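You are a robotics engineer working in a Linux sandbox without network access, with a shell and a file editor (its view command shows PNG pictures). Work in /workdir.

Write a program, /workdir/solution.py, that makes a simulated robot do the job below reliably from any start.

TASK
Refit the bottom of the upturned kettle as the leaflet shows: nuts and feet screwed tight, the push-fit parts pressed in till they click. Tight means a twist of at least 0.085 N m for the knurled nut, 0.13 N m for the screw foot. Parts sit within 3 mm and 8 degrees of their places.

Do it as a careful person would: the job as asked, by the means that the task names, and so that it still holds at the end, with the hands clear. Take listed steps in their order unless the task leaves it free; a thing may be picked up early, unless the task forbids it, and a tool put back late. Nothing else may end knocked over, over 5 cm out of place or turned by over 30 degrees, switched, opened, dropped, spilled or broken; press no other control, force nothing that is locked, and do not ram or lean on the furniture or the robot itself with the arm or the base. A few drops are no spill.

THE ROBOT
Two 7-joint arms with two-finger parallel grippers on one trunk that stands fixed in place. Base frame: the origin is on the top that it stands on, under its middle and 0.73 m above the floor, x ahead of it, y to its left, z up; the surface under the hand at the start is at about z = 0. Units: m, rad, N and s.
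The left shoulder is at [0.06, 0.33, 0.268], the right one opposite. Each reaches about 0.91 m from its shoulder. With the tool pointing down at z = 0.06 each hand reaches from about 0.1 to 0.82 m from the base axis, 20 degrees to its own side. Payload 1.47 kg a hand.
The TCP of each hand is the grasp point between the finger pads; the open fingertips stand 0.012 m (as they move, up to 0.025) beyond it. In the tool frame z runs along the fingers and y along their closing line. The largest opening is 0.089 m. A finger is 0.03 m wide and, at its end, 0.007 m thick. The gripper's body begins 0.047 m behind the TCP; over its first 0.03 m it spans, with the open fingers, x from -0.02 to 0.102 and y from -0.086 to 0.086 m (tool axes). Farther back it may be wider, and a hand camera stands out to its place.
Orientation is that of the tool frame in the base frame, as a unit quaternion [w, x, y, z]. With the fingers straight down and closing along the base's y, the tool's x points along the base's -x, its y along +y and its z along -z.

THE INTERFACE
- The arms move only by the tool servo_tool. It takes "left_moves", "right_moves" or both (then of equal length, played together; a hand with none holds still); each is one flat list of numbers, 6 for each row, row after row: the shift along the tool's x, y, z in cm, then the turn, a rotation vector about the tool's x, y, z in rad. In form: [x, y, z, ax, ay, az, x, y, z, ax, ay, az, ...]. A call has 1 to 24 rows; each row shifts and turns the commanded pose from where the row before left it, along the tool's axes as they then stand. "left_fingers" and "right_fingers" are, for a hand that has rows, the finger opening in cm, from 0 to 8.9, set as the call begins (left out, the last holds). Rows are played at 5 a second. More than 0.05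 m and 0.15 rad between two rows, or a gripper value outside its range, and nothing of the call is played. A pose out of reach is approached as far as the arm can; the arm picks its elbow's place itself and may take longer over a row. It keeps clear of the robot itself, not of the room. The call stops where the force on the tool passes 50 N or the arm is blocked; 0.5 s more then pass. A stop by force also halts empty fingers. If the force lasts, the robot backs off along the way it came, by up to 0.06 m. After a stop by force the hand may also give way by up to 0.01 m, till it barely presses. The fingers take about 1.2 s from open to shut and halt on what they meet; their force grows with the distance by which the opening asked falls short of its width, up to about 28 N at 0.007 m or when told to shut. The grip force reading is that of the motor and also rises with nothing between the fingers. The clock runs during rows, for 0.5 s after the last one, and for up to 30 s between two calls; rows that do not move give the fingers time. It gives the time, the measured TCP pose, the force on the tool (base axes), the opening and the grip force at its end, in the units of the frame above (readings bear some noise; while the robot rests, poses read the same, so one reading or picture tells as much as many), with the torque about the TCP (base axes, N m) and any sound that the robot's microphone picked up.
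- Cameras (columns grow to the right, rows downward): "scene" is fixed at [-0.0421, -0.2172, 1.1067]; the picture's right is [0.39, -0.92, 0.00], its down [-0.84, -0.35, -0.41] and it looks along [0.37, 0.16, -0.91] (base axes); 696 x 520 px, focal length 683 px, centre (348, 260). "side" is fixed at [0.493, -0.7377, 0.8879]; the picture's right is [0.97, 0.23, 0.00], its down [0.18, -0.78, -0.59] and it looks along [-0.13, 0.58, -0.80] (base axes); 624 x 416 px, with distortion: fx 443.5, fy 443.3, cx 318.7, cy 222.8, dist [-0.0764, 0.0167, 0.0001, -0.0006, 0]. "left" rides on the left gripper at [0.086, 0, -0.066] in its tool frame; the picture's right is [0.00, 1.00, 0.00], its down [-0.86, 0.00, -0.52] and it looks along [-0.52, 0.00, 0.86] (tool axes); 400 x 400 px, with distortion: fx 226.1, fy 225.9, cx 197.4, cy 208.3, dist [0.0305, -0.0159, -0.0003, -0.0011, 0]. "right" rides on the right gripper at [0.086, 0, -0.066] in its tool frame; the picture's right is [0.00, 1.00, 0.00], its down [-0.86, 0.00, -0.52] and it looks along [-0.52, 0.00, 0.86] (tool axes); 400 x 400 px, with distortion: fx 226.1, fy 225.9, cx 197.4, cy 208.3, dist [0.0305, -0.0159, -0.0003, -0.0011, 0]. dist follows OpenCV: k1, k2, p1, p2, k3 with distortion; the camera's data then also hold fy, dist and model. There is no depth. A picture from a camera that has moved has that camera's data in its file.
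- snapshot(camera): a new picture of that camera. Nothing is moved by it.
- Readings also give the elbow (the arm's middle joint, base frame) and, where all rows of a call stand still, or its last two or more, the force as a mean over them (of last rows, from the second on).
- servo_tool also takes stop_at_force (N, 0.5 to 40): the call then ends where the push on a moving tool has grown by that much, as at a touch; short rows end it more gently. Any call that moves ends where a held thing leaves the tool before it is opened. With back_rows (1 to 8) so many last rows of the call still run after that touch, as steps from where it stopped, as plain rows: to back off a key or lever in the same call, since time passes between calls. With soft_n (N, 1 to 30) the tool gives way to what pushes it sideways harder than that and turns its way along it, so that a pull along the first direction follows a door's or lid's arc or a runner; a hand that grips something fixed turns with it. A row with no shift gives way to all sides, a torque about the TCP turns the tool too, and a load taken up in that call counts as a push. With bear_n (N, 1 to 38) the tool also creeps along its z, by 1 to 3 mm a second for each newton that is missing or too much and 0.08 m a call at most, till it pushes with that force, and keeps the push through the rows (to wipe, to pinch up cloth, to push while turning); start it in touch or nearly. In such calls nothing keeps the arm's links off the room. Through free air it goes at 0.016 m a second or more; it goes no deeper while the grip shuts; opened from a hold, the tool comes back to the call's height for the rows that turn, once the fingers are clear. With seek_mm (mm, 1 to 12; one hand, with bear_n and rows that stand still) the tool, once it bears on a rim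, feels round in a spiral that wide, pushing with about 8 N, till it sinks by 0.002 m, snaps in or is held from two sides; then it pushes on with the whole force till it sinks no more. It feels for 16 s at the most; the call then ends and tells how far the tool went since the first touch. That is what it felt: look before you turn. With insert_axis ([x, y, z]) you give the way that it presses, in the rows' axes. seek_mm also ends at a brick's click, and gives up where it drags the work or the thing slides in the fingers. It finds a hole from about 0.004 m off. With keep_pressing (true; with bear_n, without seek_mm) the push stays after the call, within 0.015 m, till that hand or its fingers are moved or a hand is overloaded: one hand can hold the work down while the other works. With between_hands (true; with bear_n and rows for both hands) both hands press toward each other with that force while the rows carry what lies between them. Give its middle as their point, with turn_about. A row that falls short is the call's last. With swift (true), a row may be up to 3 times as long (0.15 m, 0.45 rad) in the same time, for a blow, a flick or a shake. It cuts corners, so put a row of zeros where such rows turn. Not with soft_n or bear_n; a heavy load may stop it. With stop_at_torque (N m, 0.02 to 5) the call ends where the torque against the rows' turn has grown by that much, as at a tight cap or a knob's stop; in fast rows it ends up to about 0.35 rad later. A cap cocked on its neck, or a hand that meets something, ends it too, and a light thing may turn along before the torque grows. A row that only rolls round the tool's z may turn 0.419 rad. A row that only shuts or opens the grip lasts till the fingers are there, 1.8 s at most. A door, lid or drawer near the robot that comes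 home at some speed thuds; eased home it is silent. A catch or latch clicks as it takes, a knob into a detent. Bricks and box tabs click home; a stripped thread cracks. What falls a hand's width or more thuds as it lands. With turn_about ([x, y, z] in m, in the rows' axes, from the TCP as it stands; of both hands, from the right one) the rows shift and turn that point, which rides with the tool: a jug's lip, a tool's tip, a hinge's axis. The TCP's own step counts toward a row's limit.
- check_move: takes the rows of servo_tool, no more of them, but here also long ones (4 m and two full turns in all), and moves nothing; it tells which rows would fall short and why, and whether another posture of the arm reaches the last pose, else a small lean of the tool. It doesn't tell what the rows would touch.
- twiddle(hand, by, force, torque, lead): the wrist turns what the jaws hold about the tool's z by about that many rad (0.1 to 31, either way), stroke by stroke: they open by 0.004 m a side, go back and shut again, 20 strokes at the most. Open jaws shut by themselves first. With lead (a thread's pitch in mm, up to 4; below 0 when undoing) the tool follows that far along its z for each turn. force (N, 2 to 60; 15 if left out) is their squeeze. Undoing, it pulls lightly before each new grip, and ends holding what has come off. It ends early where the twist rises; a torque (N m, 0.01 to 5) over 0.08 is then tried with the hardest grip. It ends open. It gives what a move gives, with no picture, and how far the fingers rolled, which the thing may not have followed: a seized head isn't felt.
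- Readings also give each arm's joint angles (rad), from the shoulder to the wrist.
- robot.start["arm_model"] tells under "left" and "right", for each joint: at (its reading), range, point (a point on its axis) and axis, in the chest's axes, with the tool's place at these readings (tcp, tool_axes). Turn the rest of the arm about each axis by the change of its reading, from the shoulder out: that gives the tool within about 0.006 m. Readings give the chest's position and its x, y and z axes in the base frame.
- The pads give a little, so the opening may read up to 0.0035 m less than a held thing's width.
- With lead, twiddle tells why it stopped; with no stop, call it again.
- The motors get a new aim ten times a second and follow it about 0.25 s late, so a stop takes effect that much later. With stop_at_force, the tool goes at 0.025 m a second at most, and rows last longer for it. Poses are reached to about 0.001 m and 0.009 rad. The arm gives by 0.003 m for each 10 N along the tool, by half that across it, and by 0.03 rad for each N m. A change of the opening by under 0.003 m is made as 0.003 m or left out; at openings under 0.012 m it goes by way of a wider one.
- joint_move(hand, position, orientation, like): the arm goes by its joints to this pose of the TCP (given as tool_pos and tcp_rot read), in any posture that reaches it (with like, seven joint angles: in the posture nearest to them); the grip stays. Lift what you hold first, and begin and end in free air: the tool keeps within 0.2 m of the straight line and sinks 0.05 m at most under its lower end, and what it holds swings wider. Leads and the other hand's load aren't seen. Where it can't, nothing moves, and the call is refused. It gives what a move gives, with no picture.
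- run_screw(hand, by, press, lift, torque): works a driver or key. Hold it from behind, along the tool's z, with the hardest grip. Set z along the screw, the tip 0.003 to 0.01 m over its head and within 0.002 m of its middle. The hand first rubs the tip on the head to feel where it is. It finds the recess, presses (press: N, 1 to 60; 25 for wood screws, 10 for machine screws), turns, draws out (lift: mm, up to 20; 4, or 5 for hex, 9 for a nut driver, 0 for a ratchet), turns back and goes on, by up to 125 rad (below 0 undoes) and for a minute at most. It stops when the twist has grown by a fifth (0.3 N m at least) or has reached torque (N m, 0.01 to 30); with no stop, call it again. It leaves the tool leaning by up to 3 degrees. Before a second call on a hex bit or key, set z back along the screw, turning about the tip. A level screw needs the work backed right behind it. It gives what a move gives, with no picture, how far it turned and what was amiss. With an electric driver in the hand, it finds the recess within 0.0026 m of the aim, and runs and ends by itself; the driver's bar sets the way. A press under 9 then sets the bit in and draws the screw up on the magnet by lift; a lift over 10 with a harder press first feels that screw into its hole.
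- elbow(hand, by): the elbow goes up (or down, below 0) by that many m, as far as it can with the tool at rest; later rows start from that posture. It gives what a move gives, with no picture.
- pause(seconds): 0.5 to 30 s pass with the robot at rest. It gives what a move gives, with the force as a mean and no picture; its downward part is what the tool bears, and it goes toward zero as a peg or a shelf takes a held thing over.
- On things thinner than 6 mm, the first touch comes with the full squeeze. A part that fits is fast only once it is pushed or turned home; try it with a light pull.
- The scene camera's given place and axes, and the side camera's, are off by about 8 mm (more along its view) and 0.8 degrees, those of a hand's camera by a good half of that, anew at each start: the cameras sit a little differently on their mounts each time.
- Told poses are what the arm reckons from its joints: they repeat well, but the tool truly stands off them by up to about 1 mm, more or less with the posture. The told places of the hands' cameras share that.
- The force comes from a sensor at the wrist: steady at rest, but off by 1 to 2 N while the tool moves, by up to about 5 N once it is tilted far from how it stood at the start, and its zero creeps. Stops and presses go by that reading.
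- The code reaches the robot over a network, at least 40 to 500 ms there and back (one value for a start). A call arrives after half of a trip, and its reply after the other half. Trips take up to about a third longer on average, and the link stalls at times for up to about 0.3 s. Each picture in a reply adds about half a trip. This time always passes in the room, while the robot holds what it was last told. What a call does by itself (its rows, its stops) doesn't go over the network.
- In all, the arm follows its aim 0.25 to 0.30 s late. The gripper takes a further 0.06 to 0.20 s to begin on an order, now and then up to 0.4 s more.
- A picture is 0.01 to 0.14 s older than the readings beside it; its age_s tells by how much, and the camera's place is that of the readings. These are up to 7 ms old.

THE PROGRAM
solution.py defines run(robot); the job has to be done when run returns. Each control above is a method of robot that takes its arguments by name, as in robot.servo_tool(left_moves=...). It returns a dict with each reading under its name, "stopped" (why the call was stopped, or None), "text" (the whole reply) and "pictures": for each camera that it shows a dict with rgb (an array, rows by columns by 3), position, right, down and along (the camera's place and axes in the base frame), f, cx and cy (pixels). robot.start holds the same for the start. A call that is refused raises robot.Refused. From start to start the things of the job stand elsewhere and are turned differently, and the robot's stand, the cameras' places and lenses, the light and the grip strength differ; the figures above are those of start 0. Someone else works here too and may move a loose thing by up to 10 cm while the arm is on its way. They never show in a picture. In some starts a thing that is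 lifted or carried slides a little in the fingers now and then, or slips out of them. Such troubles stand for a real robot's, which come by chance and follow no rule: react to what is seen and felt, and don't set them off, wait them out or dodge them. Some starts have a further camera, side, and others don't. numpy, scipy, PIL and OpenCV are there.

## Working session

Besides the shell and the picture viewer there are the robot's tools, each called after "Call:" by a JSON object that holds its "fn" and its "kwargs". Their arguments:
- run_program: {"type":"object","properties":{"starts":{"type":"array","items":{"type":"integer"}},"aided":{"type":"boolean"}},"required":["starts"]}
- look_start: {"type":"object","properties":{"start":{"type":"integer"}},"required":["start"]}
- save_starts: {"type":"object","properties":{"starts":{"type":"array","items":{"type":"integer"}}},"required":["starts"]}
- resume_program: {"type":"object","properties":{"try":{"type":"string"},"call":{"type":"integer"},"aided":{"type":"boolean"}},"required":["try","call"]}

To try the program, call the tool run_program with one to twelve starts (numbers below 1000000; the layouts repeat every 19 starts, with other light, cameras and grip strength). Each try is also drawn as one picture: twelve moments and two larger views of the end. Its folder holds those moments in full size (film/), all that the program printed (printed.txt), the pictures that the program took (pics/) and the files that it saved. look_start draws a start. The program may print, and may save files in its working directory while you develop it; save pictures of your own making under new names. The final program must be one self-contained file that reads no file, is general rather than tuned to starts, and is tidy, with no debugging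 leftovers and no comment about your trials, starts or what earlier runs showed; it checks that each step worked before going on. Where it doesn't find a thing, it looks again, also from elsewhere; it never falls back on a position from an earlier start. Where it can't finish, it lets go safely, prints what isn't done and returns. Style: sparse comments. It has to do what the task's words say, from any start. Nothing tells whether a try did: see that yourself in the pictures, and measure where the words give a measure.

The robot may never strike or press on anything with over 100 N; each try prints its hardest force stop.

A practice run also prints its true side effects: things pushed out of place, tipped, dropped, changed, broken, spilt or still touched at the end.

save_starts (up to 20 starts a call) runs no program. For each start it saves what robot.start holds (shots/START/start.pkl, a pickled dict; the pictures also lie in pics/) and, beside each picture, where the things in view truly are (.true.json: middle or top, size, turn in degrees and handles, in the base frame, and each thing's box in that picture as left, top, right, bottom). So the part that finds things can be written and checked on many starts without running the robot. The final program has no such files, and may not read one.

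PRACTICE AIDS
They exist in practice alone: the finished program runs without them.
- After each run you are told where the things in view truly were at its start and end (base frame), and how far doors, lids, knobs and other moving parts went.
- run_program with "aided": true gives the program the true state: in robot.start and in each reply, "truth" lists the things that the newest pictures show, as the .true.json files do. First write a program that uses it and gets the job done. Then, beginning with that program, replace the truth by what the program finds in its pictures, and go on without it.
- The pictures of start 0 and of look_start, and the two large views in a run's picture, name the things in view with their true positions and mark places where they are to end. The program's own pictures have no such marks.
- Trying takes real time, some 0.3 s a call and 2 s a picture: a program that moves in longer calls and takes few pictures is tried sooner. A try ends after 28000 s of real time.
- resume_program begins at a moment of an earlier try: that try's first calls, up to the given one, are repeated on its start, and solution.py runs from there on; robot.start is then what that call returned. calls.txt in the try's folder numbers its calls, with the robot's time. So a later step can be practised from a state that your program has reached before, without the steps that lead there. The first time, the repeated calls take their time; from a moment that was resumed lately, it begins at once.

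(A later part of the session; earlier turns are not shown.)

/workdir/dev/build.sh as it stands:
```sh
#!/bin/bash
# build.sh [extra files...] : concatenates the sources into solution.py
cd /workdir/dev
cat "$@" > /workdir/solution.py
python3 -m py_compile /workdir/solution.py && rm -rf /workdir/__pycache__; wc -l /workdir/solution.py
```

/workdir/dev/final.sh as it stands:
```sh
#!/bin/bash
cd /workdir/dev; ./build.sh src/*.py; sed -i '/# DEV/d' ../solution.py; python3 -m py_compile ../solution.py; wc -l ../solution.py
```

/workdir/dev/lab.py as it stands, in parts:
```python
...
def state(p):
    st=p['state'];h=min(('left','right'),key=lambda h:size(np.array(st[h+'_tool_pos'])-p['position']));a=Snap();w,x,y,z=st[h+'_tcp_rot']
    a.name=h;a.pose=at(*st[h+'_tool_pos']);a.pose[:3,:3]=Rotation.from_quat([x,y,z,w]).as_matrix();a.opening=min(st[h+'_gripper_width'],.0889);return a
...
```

Call:
{"fn": "run_program", "kwargs": {"starts": [167,168,169,170,171,172,173,174,175,176,177,178], "aided": true}}

```text
start 167: the program ran to its end; ended at 2012 s after 1299 calls; force stops 0; side effects: none; picture: runs/067_start167/film.png
truly, at the start (base frame, m): thermal cut-out middle [0.542, 0.269, 0.007], turned 100.0 degrees; kettle control middle [0.489, 0.092, 0.015], turned 110.0 degrees; ceramic spacer middle [0.354, 0.355, 0.007], turned -163.0 degrees; ceramic spacer middle [0.589, -0.178, 0.007], turned -105.0 degrees; steam pipe middle [0.386, 0.386, 0.013], turned -156.0 degrees; coupler seal middle [0.203, -0.276, 0.006], turned -75.0 degrees; bottom cover middle [0.477, -0.369, 0.022], turned 62.0 degrees; knurled nut middle [0.573, -0.097, 0.006], turned -89.0 degrees; knurled nut middle [0.304, 0.253, 0.006], turned 142.0 degrees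; red link middle [0.227, 0.019, 0.006], turned 4.0 degrees; blue link middle [0.556, 0.159, 0.006], turned 111.0 degrees; pilot light middle [0.311, -0.1, 0.006], turned -20.0 degrees; switch arm middle [0.152, 0.075, 0.005], turned -148.0 degrees; switch paddle middle [0.566, 0.064, 0.006], turned -126.0 degrees; screw foot middle [0.259, -0.278, 0.007], turned -152.0 degrees; screw foot middle [0.633, -0.198, 0.007], turned -107.0 degrees
truly, at the end (base frame, m): thermal cut-out middle [0.456, -0.069, 0.161], turned 54.0 degrees; kettle control middle [0.457, -0.07, 0.182], turned 90.0 degrees; steam pipe middle [0.435, -0.1, 0.167], turned -51.0 degrees; coupler seal middle [0.457, -0.07, 0.177], turned 46.0 degrees; bottom cover middle [0.456, -0.069, 0.177], turned -91.0 degrees; red link middle [0.441, -0.039, 0.166], turned 91.0 degrees; blue link middle [0.471, -0.039, 0.166], turned -89.0 degrees; pilot light middle [0.477, -0.101, 0.166], turned -56.0 degrees; switch arm middle [0.455, -0.133, 0.167], turned -91.0 degrees; switch paddle middle [0.455, -0.159, 0.179], turned 180.0 degrees; screw foot middle [0.457, -0.008, 0.197], turned -98.0 degrees; screw foot middle [0.509, -0.1, 0.197], turned -114.0 degrees; screw foot middle [0.403, -0.099, 0.197], turned -58.0 degrees; vent cap middle [0.428, -0.101, 0.193], turned 134.0 degrees
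Tightened to (N m): knurled nut 0.23, knurled nut 0.20, screw foot 0.28, screw foot 0.29, screw foot 0.21
All parts are fitted.
sim 2012 real 2451 cpu 215 seeks 1

start 168: the program ran to its end; ended at 2477 s after 1393 calls; force stops 0; side effects: none; picture: runs/067_start168/film.png
truly, at the start (base frame, m): thermal cut-out middle [0.633, -0.035, 0.007], turned -3.0 degrees; kettle control middle [0.51, 0.181, 0.015], turned 2.0 degrees; ceramic spacer middle [0.601, -0.204, 0.007], turned 136.0 degrees; ceramic spacer middle [0.337, 0.384, 0.007], turned 79.0 degrees; steam pipe middle [0.241, 0.124, 0.013], turned -115.0 degrees; coupler seal middle [0.204, -0.326, 0.006], turned -67.0 degrees; bottom cover middle [0.5, -0.36, 0.022], turned 19.0 degrees; knurled nut middle [0.586, 0.009, 0.006], turned 171.0 degrees; knurled nut middle [0.442, 0.187, 0.006], turned -133.0 degrees; red link middle [0.316, -0.137, 0.006], turned -67.0 degrees; blue link middle [0.177, 0.035, 0.006], turned 32.0 degrees; pilot light middle [0.215, -0.072, 0.006], turned 96.0 degrees; switch arm middle [0.524, 0.079, 0.005], turned 49.0 degrees; switch paddle middle [0.294, -0.08, 0.006], turned -143.0 degrees; screw foot middle [0.319, 0.036, 0.007], turned -34.0 degrees; screw foot middle [0.291, -0.039, 0.007], turned 7.0 degrees
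truly, at the end (base frame, m): thermal cut-out middle [0.455, -0.069, 0.161], turned -18.0 degrees; kettle control middle [0.456, -0.068, 0.182], turned -91.0 degrees; ceramic spacer middle [0.42, -0.069, 0.161], turned 115.0 degrees; steam pipe middle [0.434, -0.1, 0.167], turned -162.0 degrees; coupler seal middle [0.456, -0.068, 0.177], turned 64.0 degrees; bottom cover middle [0.456, -0.068, 0.177], turned -91.0 degrees; knurled nut middle [0.42, -0.069, 0.177], turned 124.0 degrees; red link middle [0.441, -0.039, 0.166], turned -91.0 degrees; blue link middle [0.471, -0.039, 0.166], turned -91.0 degrees; pilot light middle [0.476, -0.1, 0.166], turned 14.0 degrees; switch arm middle [0.454, -0.133, 0.167], turned -91.0 degrees; switch paddle middle [0.454, -0.159, 0.179], turned 179.0 degrees; screw foot middle [0.456, -0.008, 0.197], turned -60.0 degrees; screw foot middle [0.508, -0.1, 0.197], turned -44.0 degrees; screw foot middle [0.402, -0.099, 0.197], turned -109.0 degrees; vent cap middle [0.427, -0.101, 0.193], turned -169.0 degrees
Setback: the coupler seal slipped out
Setback: stopped (right hand): the held thing left the tool; the commanded pose is now the measured one
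Setback: the switch arm slipped out
Tightened to (N m): knurled nut 0.19, knurled nut 0.19, screw foot 0.31, screw foot 0.24, screw foot 0.25
All parts are fitted.
sim 2477 real 2847 cpu 287 seeks 2

start 169: the program ran to its end; ended at 2232 s after 1398 calls; force stops 0; side effects: none; picture: runs/067_start169/film.png
truly, at the start (base frame, m): thermal cut-out middle [0.334, 0.282, 0.007], turned 59.0 degrees; kettle control middle [0.48, 0.2, 0.015], turned -73.0 degrees; ceramic spacer middle [0.279, -0.011, 0.007], turned 40.0 degrees; ceramic spacer middle [0.37, 0.074, 0.007], turned -6.0 degrees; steam pipe middle [0.406, 0.111, 0.013], turned -140.0 degrees; coupler seal middle [0.186, 0.031, 0.006], turned -148.0 degrees; bottom cover middle [0.564, -0.362, 0.022], turned -110.0 degrees; knurled nut middle [0.234, 0.14, 0.006], turned -69.0 degrees; knurled nut middle [0.47, 0.04, 0.006], turned 95.0 degrees; red link middle [0.238, -0.055, 0.006], turned -29.0 degrees; blue link middle [0.33, 0.08, 0.011], turned -164.0 degrees; pilot light middle [0.524, -0.032, 0.006], turned 10.0 degrees; switch arm middle [0.241, 0.067, 0.005], turned -83.0 degrees; switch paddle middle [0.172, -0.33, 0.006], turned 84.0 degrees; screw foot middle [0.28, -0.323, 0.007], turned 15.0 degrees; screw foot middle [0.333, -0.378, 0.007], turned 116.0 degrees
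truly, at the end (base frame, m): thermal cut-out middle [0.405, -0.12, 0.161], turned 7.0 degrees; kettle control middle [0.405, -0.12, 0.182], turned -91.0 degrees; ceramic spacer middle [0.441, -0.12, 0.161], turned 6.0 degrees; steam pipe middle [0.385, -0.151, 0.167], turned -170.0 degrees; coupler seal middle [0.406, -0.12, 0.177], turned 72.0 degrees; bottom cover middle [0.405, -0.12, 0.177], turned -90.0 degrees; knurled nut middle [0.44, -0.12, 0.177], turned 70.0 degrees; red link middle [0.39, -0.09, 0.166], turned -89.0 degrees; blue link middle [0.42, -0.09, 0.166], turned 90.0 degrees; pilot light middle [0.427, -0.151, 0.166], turned 14.0 degrees; switch arm middle [0.405, -0.184, 0.167], turned -90.0 degrees; switch paddle middle [0.405, -0.21, 0.179], turned 0.0 degrees; screw foot middle [0.458, -0.151, 0.197], turned 39.0 degrees; screw foot middle [0.353, -0.151, 0.197], turned -173.0 degrees; screw foot middle [0.405, -0.059, 0.197], turned 104.0 degrees; vent cap middle [0.377, -0.153, 0.193], turned -44.0 degrees
Setback: stopped (right hand): the held thing left the tool; the commanded pose is now the measured one
Setback: the switch arm slipped out
Tightened to (N m): knurled nut 0.21, knurled nut 0.17, screw foot 0.22, screw foot 0.26, screw foot 0.23
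All parts are fitted.
sim 2231 real 2638 cpu 282 seeks 1

start 170: the program ran to its end; ended at 2112 s after 1342 calls; force stops 0; side effects: none; picture: runs/067_start170/film.png
truly, at the start (base frame, m): thermal cut-out middle [0.406, 0.147, 0.007], turned 56.0 degrees; kettle control middle [0.392, 0.22, 0.015], turned -77.0 degrees; ceramic spacer middle [0.082, -0.04, 0.007], turned -27.0 degrees; ceramic spacer middle [0.446, 0.288, 0.007], turned 104.0 degrees; steam pipe middle [0.474, 0.234, 0.013], turned -63.0 degrees; coupler seal middle [0.148, -0.107, 0.006], turned 155.0 degrees; bottom cover middle [0.462, -0.34, 0.022], turned 4.0 degrees; knurled nut middle [0.203, 0.267, 0.006], turned 80.0 degrees; knurled nut middle [0.398, 0.068, 0.006], turned -70.0 degrees; red link middle [0.312, 0.291, 0.006], turned 41.0 degrees; blue link middle [0.271, 0.401, 0.006], turned -22.0 degrees; pilot light middle [0.22, 0.028, 0.006], turned 120.0 degrees; switch arm middle [0.508, -0.071, 0.005], turned -123.0 degrees; switch paddle middle [0.209, -0.171, 0.006], turned 30.0 degrees; screw foot middle [0.307, -0.417, 0.007], turned 1.0 degrees; screw foot middle [0.247, -0.264, 0.007], turned 55.0 degrees
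truly, at the end (base frame, m): thermal cut-out middle [0.356, -0.069, 0.161], turned 44.0 degrees; kettle control middle [0.356, -0.068, 0.182], turned -91.0 degrees; ceramic spacer middle [0.39, -0.069, 0.161], turned -37.0 degrees; ceramic spacer middle [0.32, -0.068, 0.161], turned 26.0 degrees; steam pipe middle [0.334, -0.098, 0.167], turned -109.0 degrees; coupler seal middle [0.356, -0.068, 0.177], turned 95.0 degrees; bottom cover middle [0.356, -0.067, 0.177], turned -91.0 degrees; red link middle [0.34, -0.038, 0.166], turned 90.0 degrees; blue link middle [0.37, -0.038, 0.166], turned -90.0 degrees; pilot light middle [0.376, -0.099, 0.166], turned 37.0 degrees; switch arm middle [0.354, -0.132, 0.167], turned -90.0 degrees; switch paddle middle [0.355, -0.158, 0.179], turned 0.0 degrees; screw foot middle [0.302, -0.098, 0.197], turned 70.0 degrees; screw foot middle [0.408, -0.099, 0.197], turned 60.0 degrees; screw foot middle [0.356, -0.007, 0.197], turned 152.0 degrees; vent cap middle [0.327, -0.1, 0.193], turned 30.0 degrees
Setback: the fingers did not close on the thermal cut-out
Tightened to (N m): knurled nut 0.18, knurled nut 0.16, screw foot 0.25, screw foot 0.32, screw foot 0.23
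All parts are fitted.
sim 2112 real 2575 cpu 259 seeks 3

start 171: the program ran to its end; ended at 2151 s after 1362 calls; force stops 0; side effects: none; picture: runs/067_start171/film.png
truly, at the start (base frame, m): thermal cut-out middle [0.341, 0.034, 0.007], turned 96.0 degrees; kettle control middle [0.505, 0.136, 0.015], turned -36.0 degrees; ceramic spacer middle [0.23, 0.23, 0.007], turned 144.0 degrees; ceramic spacer middle [0.296, -0.007, 0.007], turned 106.0 degrees; steam pipe middle [0.4, 0.036, 0.013], turned -5.0 degrees; coupler seal middle [0.18, -0.408, 0.006], turned -16.0 degrees; bottom cover middle [0.434, -0.388, 0.022], turned 106.0 degrees; knurled nut middle [0.601, -0.087, 0.006], turned -82.0 degrees; knurled nut middle [0.229, 0.173, 0.006], turned 2.0 degrees; red link middle [0.459, 0.261, 0.006], turned 6.0 degrees; blue link middle [0.329, 0.298, 0.006], turned 57.0 degrees; pilot light middle [0.111, -0.103, 0.006], turned 177.0 degrees; switch arm middle [0.394, 0.155, 0.005], turned -126.0 degrees; switch paddle middle [0.14, 0.134, 0.006], turned 155.0 degrees; screw foot middle [0.442, 0.061, 0.007], turned 136.0 degrees; screw foot middle [0.546, -0.153, 0.007], turned -35.0 degrees
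truly, at the end (base frame, m): thermal cut-out middle [0.405, -0.119, 0.161], turned 66.0 degrees; kettle control middle [0.405, -0.119, 0.182], turned -91.0 degrees; ceramic spacer middle [0.44, -0.12, 0.161], turned 127.0 degrees; ceramic spacer middle [0.371, -0.119, 0.161], turned 71.0 degrees; steam pipe middle [0.384, -0.15, 0.167], turned -21.0 degrees; coupler seal middle [0.405, -0.119, 0.177], turned 102.0 degrees; bottom cover middle [0.405, -0.119, 0.177], turned -90.0 degrees; knurled nut middle [0.37, -0.119, 0.177], turned -15.0 degrees; knurled nut middle [0.44, -0.12, 0.177], turned -11.0 degrees; red link middle [0.39, -0.089, 0.166], turned -90.0 degrees; blue link middle [0.42, -0.089, 0.166], turned -90.0 degrees; pilot light middle [0.426, -0.15, 0.166], turned -61.0 degrees; switch arm middle [0.405, -0.183, 0.167], turned -90.0 degrees; switch paddle middle [0.405, -0.209, 0.179], turned -91.0 degrees; screw foot middle [0.406, -0.058, 0.197], turned 111.0 degrees; screw foot middle [0.352, -0.149, 0.197], turned 48.0 degrees
Setback: the blue link slipped out
Tightened to (N m): knurled nut 0.15, knurled nut 0.20, screw foot 0.26, screw foot 0.23, screw foot 0.22
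All parts are fitted.
sim 2151 real 2548 cpu 227 seeks 1

start 172: the program ran to its end; ended at 2078 s after 1394 calls; force stops 0; side effects: none; picture: runs/067_start172/film.png
truly, at the start (base frame, m): thermal cut-out middle [0.329, 0.056, 0.007], turned -116.0 degrees; kettle control middle [0.235, -0.04, 0.015], turned 13.0 degrees; ceramic spacer middle [0.345, -0.171, 0.007], turned 134.0 degrees; ceramic spacer middle [0.584, 0.151, 0.007], turned 122.0 degrees; steam pipe middle [0.45, 0.311, 0.013], turned 107.0 degrees; coupler seal middle [0.447, -0.314, 0.006], turned 5.0 degrees; bottom cover middle [0.587, -0.366, 0.022], turned 95.0 degrees; knurled nut middle [0.225, 0.189, 0.006], turned 165.0 degrees; knurled nut middle [0.573, 0.031, 0.006], turned -173.0 degrees; red link middle [0.498, 0.327, 0.006], turned 116.0 degrees; blue link middle [0.514, 0.128, 0.006], turned -5.0 degrees; pilot light middle [0.488, 0.217, 0.006], turned -3.0 degrees; switch arm middle [0.198, -0.188, 0.005], turned 157.0 degrees; switch paddle middle [0.275, 0.187, 0.006], turned 45.0 degrees; screw foot middle [0.287, -0.154, 0.007], turned 42.0 degrees; screw foot middle [0.39, -0.247, 0.007], turned 59.0 degrees
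truly, at the end (base frame, m): thermal cut-out middle [0.457, -0.07, 0.161], turned -115.0 degrees; kettle control middle [0.457, -0.069, 0.182], turned 89.0 degrees; ceramic spacer middle [0.491, -0.07, 0.161], turned 102.0 degrees; ceramic spacer middle [0.421, -0.069, 0.161], turned 96.0 degrees; steam pipe middle [0.435, -0.1, 0.167], turned -13.0 degrees; coupler seal middle [0.457, -0.069, 0.177], turned -57.0 degrees; bottom cover middle [0.457, -0.069, 0.177], turned -91.0 degrees; knurled nut middle [0.421, -0.069, 0.177], turned 169.0 degrees; knurled nut middle [0.491, -0.07, 0.177], turned -136.0 degrees; red link middle [0.441, -0.039, 0.166], turned -90.0 degrees; pilot light middle [0.477, -0.101, 0.166], turned 6.0 degrees; switch arm middle [0.456, -0.134, 0.167], turned -91.0 degrees; switch paddle middle [0.455, -0.16, 0.179], turned -1.0 degrees; screw foot middle [0.403, -0.1, 0.197], turned 47.0 degrees; screw foot middle [0.509, -0.1, 0.197], turned 68.0 degrees; screw foot middle [0.457, -0.009, 0.197], turned -44.0 degrees
Setback: the fingers did not close on the blue link
Tightened to (N m): knurled nut 0.16, knurled nut 0.18, screw foot 0.34, screw foot 0.25, screw foot 0.29
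All parts are fitted.
sim 2078 real 2521 cpu 237 seeks 2

start 173: the program ran to its end; ended at 1993 s after 1316 calls; force stops 0; side effects: none; picture: runs/067_start173/film.png
truly, at the start (base frame, m): thermal cut-out middle [0.217, 0.266, 0.007], turned 150.0 degrees; kettle control middle [0.479, 0.293, 0.015], turned 39.0 degrees; ceramic spacer middle [0.405, 0.133, 0.007], turned 15.0 degrees; ceramic spacer middle [0.271, 0.006, 0.007], turned 71.0 degrees; steam pipe middle [0.471, 0.116, 0.013], turned 29.0 degrees; coupler seal middle [0.253, -0.189, 0.006], turned -175.0 degrees; bottom cover middle [0.393, -0.265, 0.022], turned -86.0 degrees; knurled nut middle [0.522, 0.128, 0.006], turned 44.0 degrees; knurled nut middle [0.38, 0.236, 0.006], turned 44.0 degrees; red link middle [0.355, 0.386, 0.006], turned 26.0 degrees; blue link middle [0.275, 0.068, 0.006], turned 147.0 degrees; pilot light middle [0.071, 0.033, 0.006], turned 21.0 degrees; switch arm middle [0.243, -0.054, 0.005], turned -145.0 degrees; switch paddle middle [0.175, 0.015, 0.006], turned -14.0 degrees; screw foot middle [0.608, 0.022, 0.007], turned 53.0 degrees; screw foot middle [0.539, -0.046, 0.007], turned -172.0 degrees
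truly, at the end (base frame, m): thermal cut-out middle [0.407, -0.02, 0.161], turned 105.0 degrees; kettle control middle [0.406, -0.02, 0.182], turned -91.0 degrees; ceramic spacer middle [0.372, -0.019, 0.161], turned -133.0 degrees; steam pipe middle [0.385, -0.05, 0.167], turned 0.0 degrees; coupler seal middle [0.406, -0.02, 0.177], turned -52.0 degrees; bottom cover middle [0.406, -0.019, 0.177], turned -91.0 degrees; knurled nut middle [0.371, -0.019, 0.177], turned 28.0 degrees; knurled nut middle [0.441, -0.02, 0.177], turned 106.0 degrees; red link middle [0.392, 0.011, 0.166], turned 88.0 degrees; blue link middle [0.422, 0.01, 0.166], turned -90.0 degrees; pilot light middle [0.427, -0.051, 0.166], turned -104.0 degrees; switch arm middle [0.405, -0.084, 0.167], turned -91.0 degrees; switch paddle middle [0.405, -0.11, 0.179], turned 179.0 degrees; screw foot middle [0.458, -0.051, 0.197], turned -23.0 degrees; screw foot middle [0.353, -0.049, 0.197], turned -152.0 degrees; screw foot middle [0.408, 0.041, 0.197], turned -87.0 degrees
Tightened to (N m): knurled nut 0.15, knurled nut 0.19, screw foot 0.22, screw foot 0.22, screw foot 0.22
All parts are fitted.
sim 1993 real 2496 cpu 228 seeks 3

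start 174: the program ran to its end; ended at 2116 s after 1425 calls; force stops 0; side effects: none; picture: runs/067_start174/film.png
truly, at the start (base frame, m): thermal cut-out middle [0.522, 0.213, 0.007], turned 71.0 degrees; kettle control middle [0.549, 0.282, 0.015], turned 79.0 degrees; ceramic spacer middle [0.448, 0.106, 0.007], turned -97.0 degrees; ceramic spacer middle [0.553, 0.076, 0.007], turned 43.0 degrees; steam pipe middle [0.534, 0.373, 0.013], turned 126.0 degrees; coupler seal middle [0.389, -0.241, 0.006], turned -116.0 degrees; bottom cover middle [0.437, -0.38, 0.022], turned 88.0 degrees; knurled nut middle [0.265, -0.01, 0.006], turned 35.0 degrees; knurled nut middle [0.401, 0.051, 0.006], turned 171.0 degrees; red link middle [0.462, 0.272, 0.006], turned 45.0 degrees; blue link middle [0.382, -0.234, 0.017], turned 155.0 degrees; pilot light middle [0.291, 0.096, 0.006], turned -36.0 degrees; switch arm middle [0.233, 0.13, 0.005], turned 68.0 degrees; switch paddle middle [0.663, -0.119, 0.006], turned 146.0 degrees; screw foot middle [0.584, -0.033, 0.007], turned 75.0 degrees; screw foot middle [0.278, -0.179, 0.007], turned -154.0 degrees
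truly, at the end (base frame, m): thermal cut-out middle [0.457, -0.07, 0.161], turned 43.0 degrees; kettle control middle [0.457, -0.07, 0.182], turned 88.0 degrees; ceramic spacer middle [0.422, -0.069, 0.161], turned -4.0 degrees; steam pipe middle [0.435, -0.1, 0.167], turned 50.0 degrees; coupler seal middle [0.457, -0.07, 0.177], turned -52.0 degrees; bottom cover middle [0.457, -0.07, 0.177], turned -91.0 degrees; red link middle [0.442, -0.04, 0.166], turned 88.0 degrees; blue link middle [0.472, -0.04, 0.166], turned 89.0 degrees; pilot light middle [0.478, -0.101, 0.166], turned 14.0 degrees; switch arm middle [0.455, -0.134, 0.167], turned -92.0 degrees; switch paddle middle [0.454, -0.16, 0.179], turned 178.0 degrees; screw foot middle [0.458, -0.009, 0.197], turned 68.0 degrees; screw foot middle [0.509, -0.102, 0.197], turned -143.0 degrees; screw foot middle [0.403, -0.099, 0.197], turned -59.0 degrees; vent cap middle [0.429, -0.102, 0.193], turned 35.0 degrees
Setback: the knurled nut slipped out
Tightened to (N m): knurled nut 0.20, knurled nut 0.17, screw foot 0.21, screw foot 0.23, screw foot 0.29
All parts are fitted.
sim 2116 real 2590 cpu 294 seeks 2

start 175: the program ran to its end; ended at 2480 s after 1381 calls; force stops 0; side effects: none; picture: runs/067_start175/film.png
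truly, at the start (base frame, m): thermal cut-out middle [0.446, 0.204, 0.007], turned -171.0 degrees; kettle control middle [0.419, 0.126, 0.015], turned -50.0 degrees; ceramic spacer middle [0.524, -0.021, 0.007], turned 177.0 degrees; ceramic spacer middle [0.535, 0.104, 0.007], turned 134.0 degrees; steam pipe middle [0.207, 0.123, 0.013], turned -18.0 degrees; coupler seal middle [0.396, -0.196, 0.006], turned -23.0 degrees; bottom cover middle [0.635, -0.245, 0.022], turned 6.0 degrees; knurled nut middle [0.272, 0.028, 0.006], turned -108.0 degrees; knurled nut middle [0.237, 0.02, 0.006], turned -137.0 degrees; red link middle [0.501, 0.334, 0.006], turned 60.0 degrees; blue link middle [0.253, 0.093, 0.006], turned -121.0 degrees; pilot light middle [0.285, 0.322, 0.006], turned 161.0 degrees; switch arm middle [0.52, -0.209, 0.005], turned 93.0 degrees; switch paddle middle [0.185, 0.009, 0.006], turned -2.0 degrees; screw foot middle [0.29, -0.184, 0.007], turned 2.0 degrees; screw foot middle [0.244, -0.092, 0.007], turned -69.0 degrees
truly, at the end (base frame, m): kettle control middle [0.405, -0.019, 0.182], turned -91.0 degrees; ceramic spacer middle [0.37, -0.02, 0.161], turned 57.0 degrees; ceramic spacer middle [0.44, -0.02, 0.161], turned 152.0 degrees; steam pipe middle [0.384, -0.05, 0.167], turned -33.0 degrees; coupler seal middle [0.405, -0.019, 0.177], turned -55.0 degrees; bottom cover middle [0.406, -0.019, 0.177], turned -90.0 degrees; knurled nut middle [0.37, -0.019, 0.177], turned -91.0 degrees; knurled nut middle [0.44, -0.02, 0.177], turned -140.0 degrees; red link middle [0.39, 0.01, 0.166], turned 91.0 degrees; blue link middle [0.42, 0.01, 0.166], turned 91.0 degrees; switch arm middle [0.405, -0.084, 0.167], turned -90.0 degrees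; switch paddle middle [0.405, -0.11, 0.179], turned 0.0 degrees; screw foot middle [0.405, 0.041, 0.197], turned 12.0 degrees; screw foot middle [0.352, -0.05, 0.197], turned -72.0 degrees; screw foot middle [0.458, -0.05, 0.197], turned 59.0 degrees; vent cap middle [0.378, -0.052, 0.193], turned -98.0 degrees
Setback: stopped (right hand): the held thing left the tool; the commanded pose is now the measured one
Setback: the switch arm slipped out
Tightened to (N m): knurled nut 0.22, knurled nut 0.16, screw foot 0.29, screw foot 0.23, screw foot 0.22
All parts are fitted.
sim 2480 real 2780 cpu 263 seeks 3
 1745.8  993 HEARD thud

start 176: the program ran to its end; ended at 2014 s after 1254 calls; force stops 0; side effects: none; picture: runs/067_start176/film.png
truly, at the start (base frame, m): thermal cut-out middle [0.459, 0.178, 0.007], turned -116.0 degrees; kettle control middle [0.368, 0.099, 0.015], turned -90.0 degrees; ceramic spacer middle [0.307, 0.039, 0.007], turned 91.0 degrees; ceramic spacer middle [0.459, 0.248, 0.007], turned 99.0 degrees; steam pipe middle [0.512, 0.105, 0.013], turned 66.0 degrees; coupler seal middle [0.296, -0.028, 0.006], turned 176.0 degrees; bottom cover middle [0.573, -0.351, 0.022], turned 151.0 degrees; knurled nut middle [0.573, 0.042, 0.006], turned -142.0 degrees; knurled nut middle [0.557, 0.229, 0.006], turned -116.0 degrees; red link middle [0.542, 0.153, 0.006], turned 151.0 degrees; blue link middle [0.273, 0.268, 0.006], turned -29.0 degrees; pilot light middle [0.392, 0.212, 0.006], turned 40.0 degrees; switch arm middle [0.394, 0.342, 0.005], turned -14.0 degrees; switch paddle middle [0.263, -0.112, 0.006], turned 126.0 degrees; screw foot middle [0.261, 0.077, 0.007], turned 70.0 degrees; screw foot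 middle [0.409, -0.233, 0.007], turned 2.0 degrees
truly, at the end (base frame, m): kettle control middle [0.456, -0.02, 0.182], turned -90.0 degrees; steam pipe middle [0.435, -0.05, 0.167], turned -16.0 degrees; coupler seal middle [0.457, -0.02, 0.177], turned 133.0 degrees; bottom cover middle [0.456, -0.02, 0.177], turned -90.0 degrees; blue link middle [0.471, 0.01, 0.166], turned -90.0 degrees; switch arm middle [0.456, -0.084, 0.167], turned -91.0 degrees; switch paddle middle [0.456, -0.11, 0.179], turned -180.0 degrees; screw foot middle [0.456, 0.041, 0.197], turned 51.0 degrees; screw foot middle [0.509, -0.05, 0.197], turned 8.0 degrees; screw foot middle [0.403, -0.05, 0.197], turned 128.0 degrees; vent cap middle [0.428, -0.053, 0.193], turned -63.0 degrees
Setback: the fingers did not close on the thermal cut-out
Tightened to (N m): knurled nut 0.18, knurled nut 0.16, screw foot 0.27, screw foot 0.29, screw foot 0.24
All parts are fitted.
sim 2014 real 2457 cpu 252 seeks 0

start 177: the program ran to its end; ended at 2131 s after 1349 calls; force stops 0; side effects: none; picture: runs/067_start177/film.png
truly, at the start (base frame, m): thermal cut-out middle [0.192, 0.22, 0.007], turned -143.0 degrees; kettle control middle [0.528, 0.249, 0.015], turned 102.0 degrees; ceramic spacer middle [0.272, -0.109, 0.007], turned 6.0 degrees; ceramic spacer middle [0.51, 0.11, 0.007], turned 155.0 degrees; steam pipe middle [0.448, 0.221, 0.013], turned 33.0 degrees; coupler seal middle [0.347, -0.137, 0.006], turned 173.0 degrees; bottom cover middle [0.472, -0.375, 0.022], turned -154.0 degrees; knurled nut middle [0.472, 0.134, 0.006], turned -18.0 degrees; knurled nut middle [0.283, 0.174, 0.006], turned 18.0 degrees; red link middle [0.503, 0.348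, 0.006], turned -15.0 degrees; blue link middle [0.321, -0.047, 0.006], turned -103.0 degrees; pilot light middle [0.213, 0.058, 0.006], turned 21.0 degrees; switch arm middle [0.576, 0.15, 0.005], turned -82.0 degrees; switch paddle middle [0.22, -0.197, 0.006], turned -80.0 degrees; screw foot middle [0.261, -0.265, 0.007], turned 20.0 degrees; screw foot middle [0.296, -0.165, 0.007], turned 150.0 degrees
truly, at the end (base frame, m): thermal cut-out middle [0.454, -0.068, 0.161], turned -171.0 degrees; kettle control middle [0.455, -0.068, 0.182], turned 91.0 degrees; ceramic spacer middle [0.49, -0.068, 0.161], turned 32.0 degrees; ceramic spacer middle [0.42, -0.069, 0.161], turned 137.0 degrees; steam pipe middle [0.434, -0.099, 0.167], turned 5.0 degrees; coupler seal middle [0.455, -0.069, 0.177], turned 11.0 degrees; bottom cover middle [0.455, -0.069, 0.177], turned -90.0 degrees; knurled nut middle [0.42, -0.069, 0.177], turned -27.0 degrees; knurled nut middle [0.49, -0.068, 0.177], turned -15.0 degrees; red link middle [0.439, -0.039, 0.166], turned 91.0 degrees; blue link middle [0.469, -0.038, 0.166], turned -90.0 degrees; pilot light middle [0.476, -0.099, 0.166], turned -133.0 degrees; switch arm middle [0.455, -0.133, 0.167], turned -90.0 degrees; switch paddle middle [0.455, -0.159, 0.179], turned -89.0 degrees; screw foot middle [0.454, -0.008, 0.197], turned 45.0 degrees; screw foot middle [0.508, -0.098, 0.197], turned 153.0 degrees
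Setback: the thermal cut-out has slid in the fingers
Tightened to (N m): knurled nut 0.15, knurled nut 0.21, screw foot 0.29, screw foot 0.22, screw foot 0.25
All parts are fitted.
sim 2131 real 2490 cpu 221 seeks 1

start 178: the program ran to its end; ended at 2435 s after 1349 calls; force stops 0; side effects: none; picture: runs/067_start178/film.png
truly, at the start (base frame, m): thermal cut-out middle [0.218, -0.105, 0.007], turned -83.0 degrees; kettle control middle [0.442, 0.149, 0.015], turned -2.0 degrees; ceramic spacer middle [0.264, -0.045, 0.007], turned -54.0 degrees; ceramic spacer middle [0.528, -0.053, 0.007], turned 164.0 degrees; steam pipe middle [0.446, 0.005, 0.013], turned -120.0 degrees; coupler seal middle [0.551, -0.232, 0.006], turned -76.0 degrees; bottom cover middle [0.473, -0.342, 0.022], turned 91.0 degrees; knurled nut middle [0.195, 0.218, 0.006], turned 67.0 degrees; knurled nut middle [0.096, -0.033, 0.006], turned 19.0 degrees; red link middle [0.368, -0.002, 0.006], turned 165.0 degrees; blue link middle [0.285, -0.274, 0.006], turned -175.0 degrees; pilot light middle [0.328, 0.155, 0.01], turned 17.0 degrees; switch arm middle [0.145, -0.187, 0.005], turned 100.0 degrees; switch paddle middle [0.541, -0.001, 0.006], turned 107.0 degrees; screw foot middle [0.232, -0.295, 0.007], turned -68.0 degrees; screw foot middle [0.226, -0.002, 0.007], turned 40.0 degrees
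truly, at the end (base frame, m): thermal cut-out middle [0.406, -0.118, 0.161], turned -62.0 degrees; kettle control middle [0.405, -0.118, 0.182], turned -90.0 degrees; ceramic spacer middle [0.37, -0.119, 0.161], turned -161.0 degrees; ceramic spacer middle [0.44, -0.119, 0.161], turned -175.0 degrees; steam pipe middle [0.384, -0.149, 0.167], turned 136.0 degrees; coupler seal middle [0.405, -0.118, 0.177], turned -120.0 degrees; bottom cover middle [0.405, -0.118, 0.177], turned -90.0 degrees; knurled nut middle [0.44, -0.118, 0.177], turned 44.0 degrees; knurled nut middle [0.37, -0.118, 0.177], turned 47.0 degrees; red link middle [0.39, -0.088, 0.166], turned -89.0 degrees; blue link middle [0.42, -0.088, 0.166], turned -90.0 degrees; pilot light middle [0.426, -0.149, 0.166], turned 134.0 degrees; switch arm middle [0.405, -0.182, 0.167], turned -89.0 degrees; switch paddle middle [0.406, -0.208, 0.179], turned -179.0 degrees; screw foot middle [0.405, -0.057, 0.197], turned -165.0 degrees; screw foot middle [0.458, -0.149, 0.197], turned 49.0 degrees
Tightened to (N m): knurled nut 0.15, knurled nut 0.16, screw foot 0.26, screw foot 0.28, screw foot 0.21
All parts are fitted.
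sim 2434 real 2755 cpu 293 seeks 1
```

```bash
cd /workdir
dev/final.sh && rm -rf __pycache__ && cp solution.py dev/final_v2.py && grep -n "truth\|open(\|pickle\|DEV\|note(\|keep(\|called(" solution.py; python3 -m pyflakes solution.py 2>&1 | head; sed -n 1,25p solution.py
```

```text
2477 /workdir/solution.py
2438 ../solution.py
python3.13: No module named pyflakes
"""Refits the bottom of the upturned kettle in the order of the leaflet.

Poses are 4x4 matrices in metres; shapes are written in millimetres.
"""
import copy
import itertools

import cv2
import numpy as np
from scipy import ndimage, optimize, spatial
from scipy.sparse import csgraph
from scipy.spatial.transform import Rotation

MM = 0.001
DEG = np.pi / 180
UP = np.array([0.0, 0.0, 1.0])


class Trouble(Exception):
    """Something went wrong that another try may mend."""


class Lost(Trouble):
    """Another try would not help."""
```

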